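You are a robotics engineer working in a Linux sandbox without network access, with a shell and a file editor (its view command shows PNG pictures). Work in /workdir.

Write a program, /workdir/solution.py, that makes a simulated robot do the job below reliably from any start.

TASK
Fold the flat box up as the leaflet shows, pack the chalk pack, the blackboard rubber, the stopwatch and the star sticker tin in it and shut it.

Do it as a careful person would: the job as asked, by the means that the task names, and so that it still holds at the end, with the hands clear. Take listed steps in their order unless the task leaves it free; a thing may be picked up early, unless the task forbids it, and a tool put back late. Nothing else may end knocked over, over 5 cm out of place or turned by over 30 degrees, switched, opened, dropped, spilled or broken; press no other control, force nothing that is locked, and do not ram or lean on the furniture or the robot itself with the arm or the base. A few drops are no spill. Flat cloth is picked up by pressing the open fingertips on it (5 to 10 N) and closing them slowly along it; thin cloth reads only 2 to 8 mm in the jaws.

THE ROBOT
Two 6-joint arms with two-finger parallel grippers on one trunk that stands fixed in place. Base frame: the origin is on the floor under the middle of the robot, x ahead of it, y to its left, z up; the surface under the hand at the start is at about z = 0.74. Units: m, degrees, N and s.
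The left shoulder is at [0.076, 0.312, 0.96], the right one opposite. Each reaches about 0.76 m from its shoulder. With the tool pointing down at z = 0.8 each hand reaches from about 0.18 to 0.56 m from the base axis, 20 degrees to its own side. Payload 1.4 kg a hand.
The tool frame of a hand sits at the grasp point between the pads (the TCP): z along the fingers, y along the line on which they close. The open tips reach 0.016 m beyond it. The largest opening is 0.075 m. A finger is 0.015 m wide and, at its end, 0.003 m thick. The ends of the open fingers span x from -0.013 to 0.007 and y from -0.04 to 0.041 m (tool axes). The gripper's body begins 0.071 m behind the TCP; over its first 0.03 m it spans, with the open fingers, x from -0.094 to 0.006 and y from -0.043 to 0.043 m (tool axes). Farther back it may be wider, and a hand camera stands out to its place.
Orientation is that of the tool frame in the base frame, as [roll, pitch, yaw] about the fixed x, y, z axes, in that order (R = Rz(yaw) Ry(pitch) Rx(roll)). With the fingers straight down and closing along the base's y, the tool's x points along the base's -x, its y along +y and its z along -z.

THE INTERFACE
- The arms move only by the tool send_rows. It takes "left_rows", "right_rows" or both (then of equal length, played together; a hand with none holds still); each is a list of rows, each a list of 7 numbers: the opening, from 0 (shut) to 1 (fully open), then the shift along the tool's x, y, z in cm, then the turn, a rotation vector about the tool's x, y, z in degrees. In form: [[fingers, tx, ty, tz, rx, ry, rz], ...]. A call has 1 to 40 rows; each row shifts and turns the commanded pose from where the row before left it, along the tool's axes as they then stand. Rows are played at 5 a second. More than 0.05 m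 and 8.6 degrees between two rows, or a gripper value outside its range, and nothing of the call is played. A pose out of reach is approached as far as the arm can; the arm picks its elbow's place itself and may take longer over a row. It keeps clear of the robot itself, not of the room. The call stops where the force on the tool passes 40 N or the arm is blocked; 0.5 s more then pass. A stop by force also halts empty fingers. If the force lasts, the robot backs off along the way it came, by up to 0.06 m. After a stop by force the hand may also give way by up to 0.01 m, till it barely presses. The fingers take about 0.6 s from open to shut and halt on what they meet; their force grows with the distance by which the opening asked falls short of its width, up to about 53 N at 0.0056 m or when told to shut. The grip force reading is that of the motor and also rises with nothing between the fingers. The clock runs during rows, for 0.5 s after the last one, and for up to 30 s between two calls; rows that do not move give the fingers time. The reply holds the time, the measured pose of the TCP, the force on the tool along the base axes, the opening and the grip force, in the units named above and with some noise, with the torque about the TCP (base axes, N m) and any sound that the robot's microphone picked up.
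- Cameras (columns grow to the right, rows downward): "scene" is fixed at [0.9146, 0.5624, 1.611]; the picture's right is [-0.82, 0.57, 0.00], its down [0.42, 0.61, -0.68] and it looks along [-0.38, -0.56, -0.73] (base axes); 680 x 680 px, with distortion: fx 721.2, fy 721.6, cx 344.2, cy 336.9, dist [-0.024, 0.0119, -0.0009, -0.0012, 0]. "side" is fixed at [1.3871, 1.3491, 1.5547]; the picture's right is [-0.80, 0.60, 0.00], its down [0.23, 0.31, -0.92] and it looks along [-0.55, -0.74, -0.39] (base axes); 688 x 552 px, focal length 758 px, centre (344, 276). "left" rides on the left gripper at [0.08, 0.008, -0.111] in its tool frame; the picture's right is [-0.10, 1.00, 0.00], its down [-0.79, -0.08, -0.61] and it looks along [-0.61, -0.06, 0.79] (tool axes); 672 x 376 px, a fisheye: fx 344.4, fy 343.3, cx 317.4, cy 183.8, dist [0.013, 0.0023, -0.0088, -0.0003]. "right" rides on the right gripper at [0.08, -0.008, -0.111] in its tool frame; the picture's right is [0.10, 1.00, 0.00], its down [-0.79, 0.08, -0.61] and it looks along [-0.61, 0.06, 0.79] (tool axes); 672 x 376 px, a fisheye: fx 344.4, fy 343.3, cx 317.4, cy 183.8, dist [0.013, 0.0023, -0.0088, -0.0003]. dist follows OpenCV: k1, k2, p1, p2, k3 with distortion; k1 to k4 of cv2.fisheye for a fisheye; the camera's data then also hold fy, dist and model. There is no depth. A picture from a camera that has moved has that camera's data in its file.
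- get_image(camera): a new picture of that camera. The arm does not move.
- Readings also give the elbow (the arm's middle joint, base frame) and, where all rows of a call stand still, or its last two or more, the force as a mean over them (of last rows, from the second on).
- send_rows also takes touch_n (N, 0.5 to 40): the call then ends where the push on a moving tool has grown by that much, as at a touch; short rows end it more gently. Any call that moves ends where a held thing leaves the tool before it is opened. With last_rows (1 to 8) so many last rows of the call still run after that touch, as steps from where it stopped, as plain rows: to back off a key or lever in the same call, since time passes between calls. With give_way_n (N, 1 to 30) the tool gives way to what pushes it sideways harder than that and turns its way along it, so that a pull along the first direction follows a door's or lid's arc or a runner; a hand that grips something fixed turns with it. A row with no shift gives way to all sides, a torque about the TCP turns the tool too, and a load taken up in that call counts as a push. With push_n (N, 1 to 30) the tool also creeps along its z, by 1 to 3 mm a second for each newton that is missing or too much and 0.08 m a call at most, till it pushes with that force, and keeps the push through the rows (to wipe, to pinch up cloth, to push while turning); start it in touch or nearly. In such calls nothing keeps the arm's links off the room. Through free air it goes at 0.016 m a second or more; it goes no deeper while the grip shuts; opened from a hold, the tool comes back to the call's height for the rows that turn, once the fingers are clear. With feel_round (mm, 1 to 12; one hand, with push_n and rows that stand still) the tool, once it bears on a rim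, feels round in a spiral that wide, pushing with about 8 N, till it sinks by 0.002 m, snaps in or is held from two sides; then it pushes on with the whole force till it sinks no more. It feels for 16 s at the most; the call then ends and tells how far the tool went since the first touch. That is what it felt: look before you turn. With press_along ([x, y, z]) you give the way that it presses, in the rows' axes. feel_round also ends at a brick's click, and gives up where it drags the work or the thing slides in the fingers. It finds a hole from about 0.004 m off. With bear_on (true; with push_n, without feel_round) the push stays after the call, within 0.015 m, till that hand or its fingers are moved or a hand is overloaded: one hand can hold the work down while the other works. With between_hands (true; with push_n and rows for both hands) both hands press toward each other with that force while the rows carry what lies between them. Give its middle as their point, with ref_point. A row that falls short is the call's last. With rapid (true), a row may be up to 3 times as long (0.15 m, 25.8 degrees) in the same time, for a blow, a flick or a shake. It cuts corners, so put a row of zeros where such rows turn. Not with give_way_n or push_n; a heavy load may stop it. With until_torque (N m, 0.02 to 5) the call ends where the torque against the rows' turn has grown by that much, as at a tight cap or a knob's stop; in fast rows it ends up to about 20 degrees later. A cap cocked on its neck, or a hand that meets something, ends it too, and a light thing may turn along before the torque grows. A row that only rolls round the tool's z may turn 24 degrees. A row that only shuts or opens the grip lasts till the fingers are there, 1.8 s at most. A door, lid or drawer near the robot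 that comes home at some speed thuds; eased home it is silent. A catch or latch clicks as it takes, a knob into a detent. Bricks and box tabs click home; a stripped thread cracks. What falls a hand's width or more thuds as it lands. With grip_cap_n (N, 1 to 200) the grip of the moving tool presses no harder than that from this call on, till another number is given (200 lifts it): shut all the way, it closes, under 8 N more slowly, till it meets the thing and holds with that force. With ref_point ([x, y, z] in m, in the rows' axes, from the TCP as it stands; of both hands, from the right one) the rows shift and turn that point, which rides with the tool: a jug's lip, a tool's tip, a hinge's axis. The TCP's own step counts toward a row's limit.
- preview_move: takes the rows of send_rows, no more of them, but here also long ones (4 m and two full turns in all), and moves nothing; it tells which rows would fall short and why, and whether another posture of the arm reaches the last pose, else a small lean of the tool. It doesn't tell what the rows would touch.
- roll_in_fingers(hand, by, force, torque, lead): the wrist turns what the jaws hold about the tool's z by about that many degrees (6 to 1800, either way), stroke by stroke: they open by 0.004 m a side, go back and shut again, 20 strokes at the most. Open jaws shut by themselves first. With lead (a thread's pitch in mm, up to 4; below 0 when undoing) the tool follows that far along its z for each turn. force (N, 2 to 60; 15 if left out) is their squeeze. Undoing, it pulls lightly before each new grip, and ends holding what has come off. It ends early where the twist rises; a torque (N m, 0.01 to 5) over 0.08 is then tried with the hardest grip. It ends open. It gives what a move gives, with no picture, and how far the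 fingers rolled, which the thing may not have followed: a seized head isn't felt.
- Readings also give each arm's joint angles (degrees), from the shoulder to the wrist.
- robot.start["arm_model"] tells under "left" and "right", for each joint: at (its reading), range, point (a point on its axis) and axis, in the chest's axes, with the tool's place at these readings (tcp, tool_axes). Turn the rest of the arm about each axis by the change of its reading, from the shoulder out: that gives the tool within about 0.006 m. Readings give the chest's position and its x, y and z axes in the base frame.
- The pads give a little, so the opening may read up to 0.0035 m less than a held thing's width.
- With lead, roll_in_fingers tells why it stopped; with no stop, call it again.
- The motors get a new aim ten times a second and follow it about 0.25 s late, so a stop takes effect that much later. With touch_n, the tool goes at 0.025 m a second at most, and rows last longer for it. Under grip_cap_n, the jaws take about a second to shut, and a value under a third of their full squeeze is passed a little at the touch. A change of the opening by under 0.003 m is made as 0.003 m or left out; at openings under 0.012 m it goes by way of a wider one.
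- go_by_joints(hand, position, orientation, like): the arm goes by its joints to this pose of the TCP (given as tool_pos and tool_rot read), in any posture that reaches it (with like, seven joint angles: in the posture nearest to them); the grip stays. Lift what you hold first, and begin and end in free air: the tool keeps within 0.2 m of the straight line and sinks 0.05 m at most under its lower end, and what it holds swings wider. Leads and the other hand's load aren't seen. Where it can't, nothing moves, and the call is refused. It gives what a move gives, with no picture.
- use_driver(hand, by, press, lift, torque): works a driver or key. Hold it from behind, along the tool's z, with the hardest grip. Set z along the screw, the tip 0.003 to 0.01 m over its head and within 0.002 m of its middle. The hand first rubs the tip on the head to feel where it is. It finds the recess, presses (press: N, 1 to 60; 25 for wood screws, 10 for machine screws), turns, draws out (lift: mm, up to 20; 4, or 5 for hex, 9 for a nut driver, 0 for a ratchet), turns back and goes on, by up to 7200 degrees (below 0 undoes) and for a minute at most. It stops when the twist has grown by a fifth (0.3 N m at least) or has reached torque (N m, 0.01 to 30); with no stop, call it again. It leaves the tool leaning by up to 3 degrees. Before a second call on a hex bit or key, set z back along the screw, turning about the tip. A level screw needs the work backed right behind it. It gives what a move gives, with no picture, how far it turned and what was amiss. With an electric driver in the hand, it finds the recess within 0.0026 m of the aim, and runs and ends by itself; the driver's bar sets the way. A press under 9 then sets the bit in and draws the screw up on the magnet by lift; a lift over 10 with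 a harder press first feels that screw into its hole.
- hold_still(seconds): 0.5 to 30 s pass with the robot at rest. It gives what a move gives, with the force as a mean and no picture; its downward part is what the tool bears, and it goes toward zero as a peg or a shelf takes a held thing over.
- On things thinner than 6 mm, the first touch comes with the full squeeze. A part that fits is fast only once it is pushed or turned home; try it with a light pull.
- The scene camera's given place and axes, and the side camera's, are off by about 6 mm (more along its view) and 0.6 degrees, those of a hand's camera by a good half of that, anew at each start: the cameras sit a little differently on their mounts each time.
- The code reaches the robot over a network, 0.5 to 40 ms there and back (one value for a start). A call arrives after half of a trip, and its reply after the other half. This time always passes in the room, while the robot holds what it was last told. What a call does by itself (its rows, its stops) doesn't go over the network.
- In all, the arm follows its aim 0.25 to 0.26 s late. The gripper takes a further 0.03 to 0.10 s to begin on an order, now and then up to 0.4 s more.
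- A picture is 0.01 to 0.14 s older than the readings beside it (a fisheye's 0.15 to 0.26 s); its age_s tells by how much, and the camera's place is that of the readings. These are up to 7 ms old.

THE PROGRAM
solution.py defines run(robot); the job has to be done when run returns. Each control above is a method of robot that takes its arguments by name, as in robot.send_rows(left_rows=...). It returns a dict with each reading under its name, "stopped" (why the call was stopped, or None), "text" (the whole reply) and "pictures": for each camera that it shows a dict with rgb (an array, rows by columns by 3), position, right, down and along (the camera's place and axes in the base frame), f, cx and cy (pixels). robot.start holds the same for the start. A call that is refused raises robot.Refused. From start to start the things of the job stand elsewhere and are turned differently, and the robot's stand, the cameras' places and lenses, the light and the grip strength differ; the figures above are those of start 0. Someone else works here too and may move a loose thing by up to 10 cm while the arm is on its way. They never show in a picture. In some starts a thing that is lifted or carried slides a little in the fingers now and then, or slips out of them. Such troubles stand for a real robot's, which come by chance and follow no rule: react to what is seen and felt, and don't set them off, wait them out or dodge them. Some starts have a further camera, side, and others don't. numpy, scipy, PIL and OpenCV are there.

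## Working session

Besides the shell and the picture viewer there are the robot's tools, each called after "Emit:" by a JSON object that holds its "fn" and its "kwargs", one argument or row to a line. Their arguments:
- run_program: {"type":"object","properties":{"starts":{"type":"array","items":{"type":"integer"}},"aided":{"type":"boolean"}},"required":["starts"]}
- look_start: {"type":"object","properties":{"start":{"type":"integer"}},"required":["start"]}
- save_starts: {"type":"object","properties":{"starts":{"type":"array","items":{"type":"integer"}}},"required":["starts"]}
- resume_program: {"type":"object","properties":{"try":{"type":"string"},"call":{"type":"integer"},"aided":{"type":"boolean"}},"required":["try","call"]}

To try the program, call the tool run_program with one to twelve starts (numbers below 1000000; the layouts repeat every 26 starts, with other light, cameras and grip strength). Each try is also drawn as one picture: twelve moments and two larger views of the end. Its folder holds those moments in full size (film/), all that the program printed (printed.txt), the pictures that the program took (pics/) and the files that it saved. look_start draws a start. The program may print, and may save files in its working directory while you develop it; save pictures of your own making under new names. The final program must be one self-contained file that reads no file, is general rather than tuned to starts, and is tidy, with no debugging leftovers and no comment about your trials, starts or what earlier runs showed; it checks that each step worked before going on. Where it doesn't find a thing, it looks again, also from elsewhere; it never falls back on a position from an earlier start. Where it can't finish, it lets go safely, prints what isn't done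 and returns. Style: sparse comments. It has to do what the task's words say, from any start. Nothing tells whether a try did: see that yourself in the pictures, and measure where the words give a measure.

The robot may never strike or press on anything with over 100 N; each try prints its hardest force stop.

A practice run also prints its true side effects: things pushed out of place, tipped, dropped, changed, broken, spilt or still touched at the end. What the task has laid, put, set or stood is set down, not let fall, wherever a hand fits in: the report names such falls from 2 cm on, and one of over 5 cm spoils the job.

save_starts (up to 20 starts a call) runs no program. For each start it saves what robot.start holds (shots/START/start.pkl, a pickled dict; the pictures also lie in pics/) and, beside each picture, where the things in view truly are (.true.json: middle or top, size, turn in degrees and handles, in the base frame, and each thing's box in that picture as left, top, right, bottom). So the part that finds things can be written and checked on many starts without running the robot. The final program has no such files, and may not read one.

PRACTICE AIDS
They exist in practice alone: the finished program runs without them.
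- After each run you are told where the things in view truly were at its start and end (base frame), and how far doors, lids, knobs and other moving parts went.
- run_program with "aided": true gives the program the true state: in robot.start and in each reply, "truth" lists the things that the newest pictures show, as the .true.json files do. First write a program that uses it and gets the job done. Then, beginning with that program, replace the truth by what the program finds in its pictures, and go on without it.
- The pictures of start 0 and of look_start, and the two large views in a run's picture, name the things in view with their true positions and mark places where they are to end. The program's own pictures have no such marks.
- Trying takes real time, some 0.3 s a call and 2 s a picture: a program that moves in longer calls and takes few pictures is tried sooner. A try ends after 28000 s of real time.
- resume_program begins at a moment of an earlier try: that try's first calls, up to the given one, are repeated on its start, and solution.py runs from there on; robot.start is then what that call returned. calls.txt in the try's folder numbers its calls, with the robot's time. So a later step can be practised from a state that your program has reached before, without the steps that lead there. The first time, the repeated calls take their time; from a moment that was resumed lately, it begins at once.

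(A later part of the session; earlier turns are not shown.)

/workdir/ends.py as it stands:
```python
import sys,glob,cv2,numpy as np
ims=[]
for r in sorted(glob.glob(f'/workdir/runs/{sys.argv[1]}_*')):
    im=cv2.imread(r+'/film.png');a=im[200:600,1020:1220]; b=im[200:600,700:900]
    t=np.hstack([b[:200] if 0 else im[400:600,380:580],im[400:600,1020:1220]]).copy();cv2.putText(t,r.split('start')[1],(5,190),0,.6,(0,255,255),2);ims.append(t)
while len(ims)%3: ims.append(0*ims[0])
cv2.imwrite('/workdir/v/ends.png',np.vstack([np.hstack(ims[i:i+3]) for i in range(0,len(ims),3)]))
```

View /workdir/v/b.png

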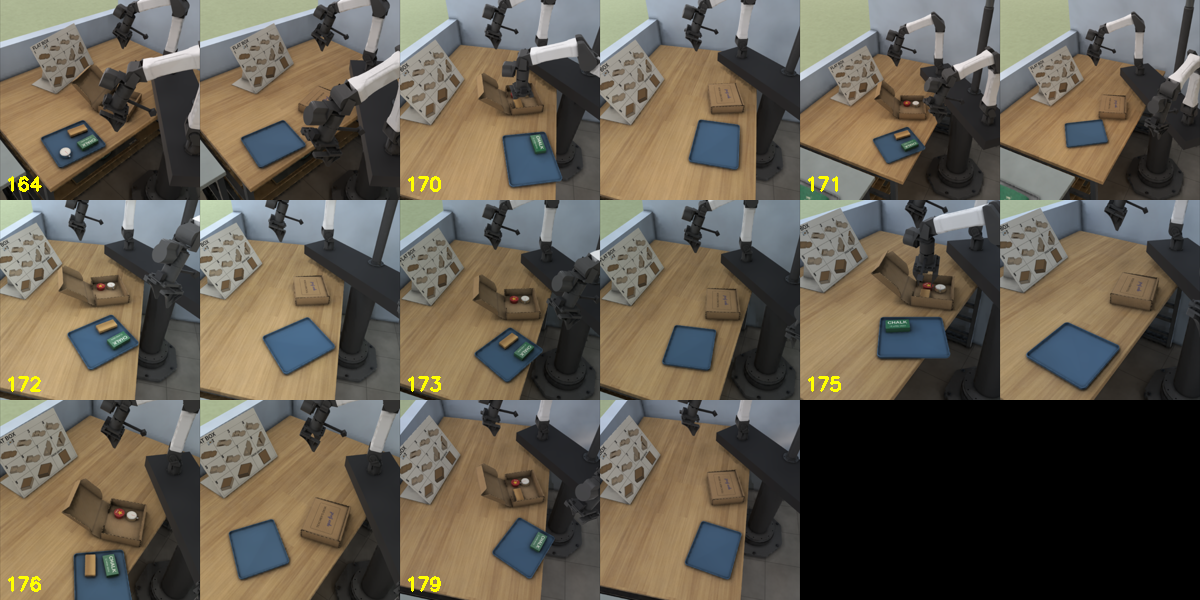

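View /workdir/v/ends.png

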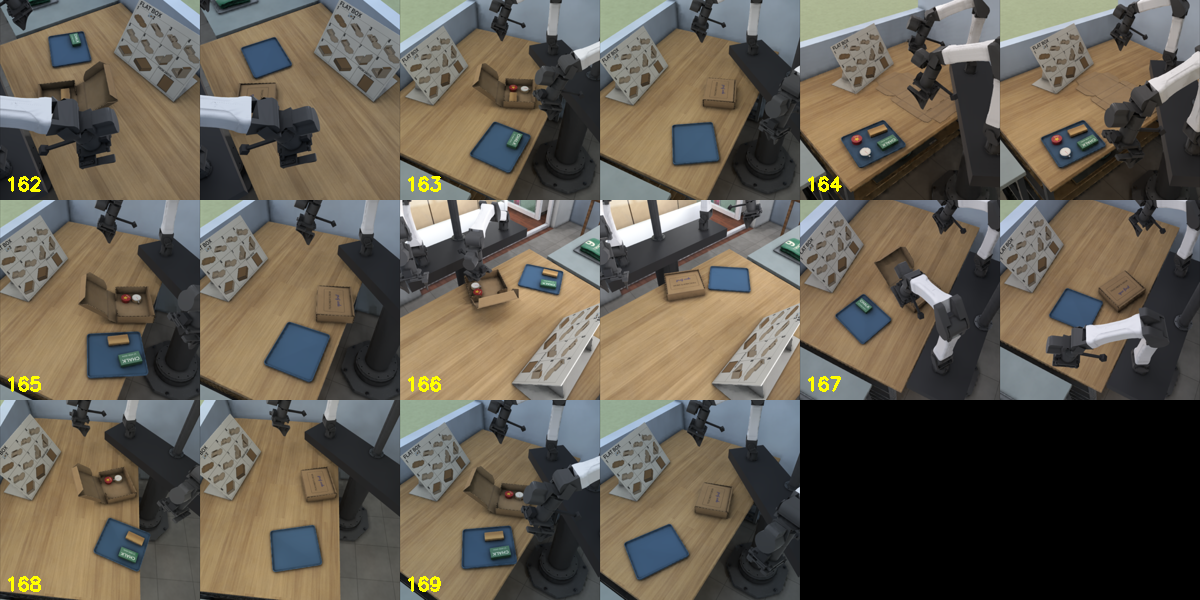

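Emit:
{"fn": "run_program", "kwargs": {
  "starts": [180,181,182]
}}

```text
start 180: the program ran to its end; ended at 1581 s after 1204 calls; force stops 0; side effects: none; picture: runs/125_start180/film.png
truly, at the start (base frame, m): flat box middle [0.375, -0.258, 0.741], turned -82.0 degrees; chalk pack middle [0.381, 0.207, 0.754], turned 20.0 degrees; flat box inside top [0.377, -0.258, 0.743], turned -82.0 degrees; blackboard rubber middle [0.41, 0.119, 0.754], turned 13.0 degrees; stopwatch middle [0.489, 0.241, 0.753], turned 27.0 degrees; star sticker tin middle [0.516, 0.15, 0.753], turned 2.0 degrees; flat box left side middle [0.358, -0.133, 0.741], turned to 0.0 degrees (shut 90.0, open 0.0); desk things tray middle [0.445, 0.176, 0.746], turned 17.0 degrees; flat box left front ear middle [0.246, -0.149, 0.741], turned to -0.0 degrees (shut 90.0, open 0.0); flat box front wall middle [0.265, -0.274, 0.741], turned to -0.0 degrees (shut 90.0, open 0.0); flat box wall top middle [0.238, -0.278, 0.741], turned to -0.0 degrees (shut 90.0, open 0.0); flat box left back ear middle [0.467, -0.118, 0.741], turned to 0.0 degrees (shut 90.0, open 0.0); flat box back wall middle [0.486, -0.242, 0.741], turned to -0.0 degrees (shut 90.0, open 0.0); flat box inner wall middle [0.211, -0.281, 0.741], turned to -0.0 degrees (shut 90.0, open 0.0); flat box right side middle [0.393, -0.383, 0.741], turned to 0.0 degrees (shut 90.0, open 0.0); flat box right front ear middle [0.282, -0.399, 0.741], turned to -0.0 degrees (shut 90.0, open 0.0)
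truly, at the end (base frame, m): flat box middle [0.342, -0.1, 0.741], turned -117.0 degrees; chalk pack middle [0.338, -0.051, 0.753], turned -117.0 degrees; flat box inside top [0.344, -0.101, 0.743], turned -117.0 degrees; blackboard rubber middle [0.393, -0.083, 0.753], turned -117.0 degrees; stopwatch middle [0.286, -0.136, 0.752], turned 47.0 degrees; star sticker tin middle [0.349, -0.162, 0.752], turned -50.0 degrees; flat box right back ear middle [0.383, -0.204, 0.766], turned to 90.0 degrees (shut 90.0, open 0.0); flat box right side middle [0.296, -0.191, 0.766], turned to 90.0 degrees (shut 90.0, open 0.0); flat box right lid wing middle [0.3, -0.188, 0.768], turned to 87.9 degrees (shut 90.0, open 0.0); desk things tray middle [0.452, 0.178, 0.746], turned 17.0 degrees; flat box back wall middle [0.419, -0.139, 0.766], turned to 90.4 degrees (shut 90.0, open 0.0); flat box lid middle [0.346, -0.102, 0.787], turned to 92.1 degrees (shut 90.0, open 0.0); flat box right front ear middle [0.235, -0.127, 0.766], turned to 89.6 degrees (shut 90.0, open 0.0); flat box wall top middle [0.268, -0.062, 0.791], turned to 83.7 degrees (shut 90.0, open 0.0); flat box lid flap middle [0.277, -0.067, 0.764], turned to 97.4 degrees (shut 90.0, open 0.0); flat box inner wall middle [0.271, -0.064, 0.767], turned to 95.4 degrees (shut 90.0, open 0.0)
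truly, parts that move: flat box left side turns from 90 (shut) to 0 (open) degrees: 0 at the start, 0 to 160.2 on the way, 90 at the end; flat box left front ear turns from 90 (shut) to 0 (open) degrees: -0 at the start, -76.6 to 139.6 on the way, 89.6 at the end; flat box front wall turns from 90 (shut) to 0 (open) degrees: -0 at the start, -0.7 to 90.6 on the way, 89.4 at the end; flat box wall top turns from 90 (shut) to 0 (open) degrees: -0 at the start, -0.1 to 98.3 on the way, 83.7 at the end; flat box left back ear turns from 90 (shut) to 0 (open) degrees: 0 at the start, -76.6 to 150.8 on the way, 90 at the end; flat box back wall turns from 90 (shut) to 0 (open) degrees: -0 at the start, -0.1 to 90.5 on the way, 90.4 at the end; flat box inner wall turns from 90 (shut) to 0 (open) degrees: -0 at the start, -0 to 99.4 on the way, 95.4 at the end; flat box right side turns from 90 (shut) to 0 (open) degrees: 0 at the start, 0 to 154.2 on the way, 90 at the end
The box is folded, packed and shut.

start 181: the program ran to its end; ended at 1657 s after 1249 calls; force stops 0; side effects: none; picture: runs/125_start181/film.png
truly, at the start (base frame, m): flat box middle [0.382, -0.203, 0.741], turned -166.0 degrees; chalk pack middle [0.623, 0.113, 0.754], turned -126.0 degrees; flat box inside top [0.382, -0.204, 0.743], turned -166.0 degrees; blackboard rubber middle [0.549, 0.17, 0.754], turned -133.0 degrees; stopwatch middle [0.552, 0.024, 0.753], turned -119.0 degrees; star sticker tin middle [0.479, 0.085, 0.753], turned -144.0 degrees; flat box front wall middle [0.355, -0.095, 0.741], turned to -0.0 degrees (shut 90.0, open 0.0); flat box right front ear middle [0.232, -0.125, 0.741], turned to -0.0 degrees (shut 90.0, open 0.0); flat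 box wall top middle [0.348, -0.068, 0.741], turned to -0.0 degrees (shut 90.0, open 0.0); flat box inner wall middle [0.341, -0.041, 0.741], turned to -0.0 degrees (shut 90.0, open 0.0); flat box right side middle [0.26, -0.234, 0.741], turned to 0.0 degrees (shut 90.0, open 0.0); flat box left front ear middle [0.477, -0.063, 0.741], turned to -0.0 degrees (shut 90.0, open 0.0); flat box back wall middle [0.409, -0.311, 0.741], turned to -0.0 degrees (shut 90.0, open 0.0); flat box right back ear middle [0.287, -0.341, 0.741], turned to 0.0 degrees (shut 90.0, open 0.0); flat box left side middle [0.504, -0.172, 0.741], turned to 0.0 degrees (shut 90.0, open 0.0); flat box left back ear middle [0.531, -0.279, 0.741], turned to 0.0 degrees (shut 90.0, open 0.0)
truly, at the end (base frame, m): flat box middle [0.342, -0.102, 0.741], turned -119.0 degrees; chalk pack middle [0.339, -0.051, 0.753], turned 62.0 degrees; flat box inside top [0.343, -0.102, 0.743], turned -119.0 degrees; blackboard rubber middle [0.393, -0.087, 0.753], turned 62.0 degrees; stopwatch middle [0.294, -0.137, 0.752], turned 154.0 degrees; star sticker tin middle [0.348, -0.161, 0.752], turned 128.0 degrees; flat box right back ear middle [0.379, -0.206, 0.766], turned to 90.3 degrees (shut 90.0, open 0.0); flat box right side middle [0.293, -0.191, 0.766], turned to 90.0 degrees (shut 90.0, open 0.0); flat box right lid wing middle [0.297, -0.188, 0.768], turned to 87.9 degrees (shut 90.0, open 0.0); flat box back wall middle [0.418, -0.143, 0.766], turned to 90.3 degrees (shut 90.0, open 0.0); flat box lid middle [0.346, -0.104, 0.787], turned to 92.1 degrees (shut 90.0, open 0.0); flat box right front ear middle [0.234, -0.125, 0.766], turned to 89.6 degrees (shut 90.0, open 0.0); flat box wall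 top middle [0.268, -0.061, 0.791], turned to 82.6 degrees (shut 90.0, open 0.0); flat box lid flap middle [0.278, -0.067, 0.764], turned to 97.5 degrees (shut 90.0, open 0.0); flat box inner wall middle [0.272, -0.063, 0.767], turned to 96.5 degrees (shut 90.0, open 0.0); flat box front wall middle [0.266, -0.06, 0.766], turned to 89.5 degrees (shut 90.0, open 0.0)
truly, parts that move: flat box front wall turns from 90 (shut) to 0 (open) degrees: -0 at the start, -0.7 to 90.6 on the way, 89.5 at the end; flat box right front ear turns from 90 (shut) to 0 (open) degrees: -0 at the start, -68.1 to 139.3 on the way, 89.6 at the end; flat box wall top turns from 90 (shut) to 0 (open) degrees: -0 at the start, -0.1 to 98.5 on the way, 82.6 at the end; flat box inner wall turns from 90 (shut) to 0 (open) degrees: -0 at the start, -0 to 110.3 on the way, 96.5 at the end; flat box right side turns from 90 (shut) to 0 (open) degrees: 0 at the start, 0 to 157.5 on the way, 90 at the end; flat box left front ear turns from 90 (shut) to 0 (open) degrees: -0 at the start, -76.8 to 139.4 on the way, 89.6 at the end; flat box back wall turns from 90 (shut) to 0 (open) degrees: -0 at the start, -0.6 to 90.5 on the way, 90.3 at the end; flat box right back ear turns from 90 (shut) to 0 (open) degrees: 0 at the start, -68.1 to 153 on the way, 90.3 at the end
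The box is folded, packed and shut.

start 182: the program ran to its end; ended at 1444 s after 1048 calls; force stops 0; side effects: none; picture: runs/125_start182/film.png
truly, at the start (base frame, m): flat box middle [0.31, -0.117, 0.741], turned -134.0 degrees; chalk pack middle [0.546, 0.171, 0.754], turned 45.0 degrees; flat box inside top [0.311, -0.119, 0.743], turned -134.0 degrees; blackboard rubber middle [0.61, 0.103, 0.754], turned 38.0 degrees; stopwatch middle [0.63, 0.248, 0.753], turned 52.0 degrees; star sticker tin middle [0.692, 0.177, 0.753], turned 27.0 degrees; flat box left front ear middle [0.318, 0.051, 0.741], turned to -0.0 degrees (shut 90.0, open 0.0); flat box back wall middle [0.389, -0.195, 0.741], turned to -0.0 degrees (shut 90.0, open 0.0); flat box right side middle [0.222, -0.208, 0.741], turned to 0.0 degrees (shut 90.0, open 0.0); flat box front wall middle [0.23, -0.04, 0.741], turned to -0.0 degrees (shut 90.0, open 0.0); flat box left side middle [0.398, -0.027, 0.741], turned to 0.0 degrees (shut 90.0, open 0.0); flat box wall top middle [0.21, -0.02, 0.741], turned to -0.0 degrees (shut 90.0, open 0.0); flat box right back ear middle [0.301, -0.285, 0.741], turned to 0.0 degrees (shut 90.0, open 0.0); flat box right front ear middle [0.141, -0.129, 0.741], turned to -0.0 degrees (shut 90.0, open 0.0); flat box left back ear middle [0.477, -0.105, 0.741], turned to 0.0 degrees (shut 90.0, open 0.0); flat box inner wall middle [0.191, -0.001, 0.741], turned to -0.0 degrees (shut 90.0, open 0.0)
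truly, at the end (base frame, m): flat box middle [0.348, -0.095, 0.741], turned -117.0 degrees; chalk pack middle [0.339, -0.056, 0.753], turned 63.0 degrees; flat box inside top [0.35, -0.096, 0.743], turned -117.0 degrees; blackboard rubber middle [0.394, -0.079, 0.753], turned -116.0 degrees; stopwatch middle [0.295, -0.129, 0.752], turned 126.0 degrees; star sticker tin middle [0.354, -0.155, 0.752], turned -66.0 degrees; flat box right back ear middle [0.389, -0.199, 0.766], turned to 90.1 degrees (shut 90.0, open 0.0); flat box right side middle [0.303, -0.186, 0.766], turned to 89.7 degrees (shut 90.0, open 0.0); flat box right lid wing middle [0.307, -0.184, 0.768], turned to 87.9 degrees (shut 90.0, open 0.0); flat box back wall middle [0.426, -0.134, 0.766], turned to 90.4 degrees (shut 90.0, open 0.0); flat box lid middle [0.353, -0.097, 0.787], turned to 92.0 degrees (shut 90.0, open 0.0); leaflet middle [0.702, -0.483, 0.873], turned -140.0 degrees; flat box right front ear middle [0.241, -0.122, 0.766], turned to 89.6 degrees (shut 90.0, open 0.0); flat box wall top middle [0.274, -0.058, 0.791], turned to 81.6 degrees (shut 90.0, open 0.0); flat box lid flap middle [0.283, -0.062, 0.764], turned to 97.1 degrees (shut 90.0, open 0.0); flat box inner wall middle [0.277, -0.06, 0.767], turned to 97.4 degrees (shut 90.0, open 0.0)
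truly, parts that move: flat box left front ear turns from 90 (shut) to 0 (open) degrees: -0 at the start, -76.6 to 141 on the way, 89.6 at the end; flat box back wall turns from 90 (shut) to 0 (open) degrees: -0 at the start, -5.8 to 90.5 on the way, 90.4 at the end; flat box right side turns from 90 (shut) to 0 (open) degrees: 0 at the start, 0 to 148.1 on the way, 89.7 at the end; flat box front wall turns from 90 (shut) to 0 (open) degrees: -0 at the start, -1.8 to 90.6 on the way, 89.5 at the end; flat box left side turns from 90 (shut) to 0 (open) degrees: 0 at the start, 0 to 160.2 on the way, 90.1 at the end; flat box wall top turns from 90 (shut) to 0 (open) degrees: -0 at the start, -0.1 to 98.5 on the way, 81.6 at the end; flat box right back ear turns from 90 (shut) to 0 (open) degrees: 0 at the start, -34.1 to 152 on the way, 90.1 at the end; flat box right front ear turns from 90 (shut) to 0 (open) degrees: -0 at the start, -34.1 to 140.1 on the way, 89.6 at the end
The box is folded, packed and shut.
```

```bash
cd /workdir && python ends.py 125 && cmp solution.py bak/fin7/solution.py && echo same && wc -l solution.py
```

```text
same
2636 solution.py
```

View /workdir/v/ends.png

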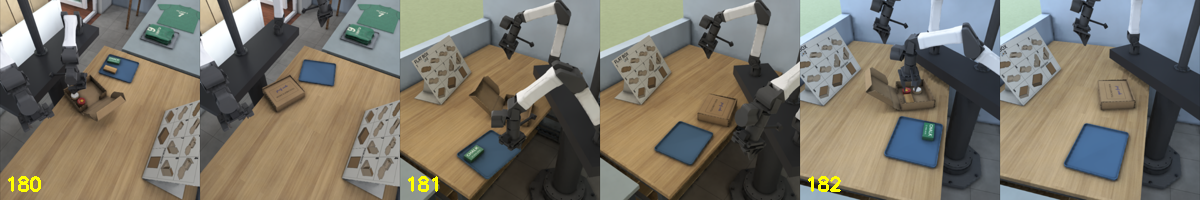

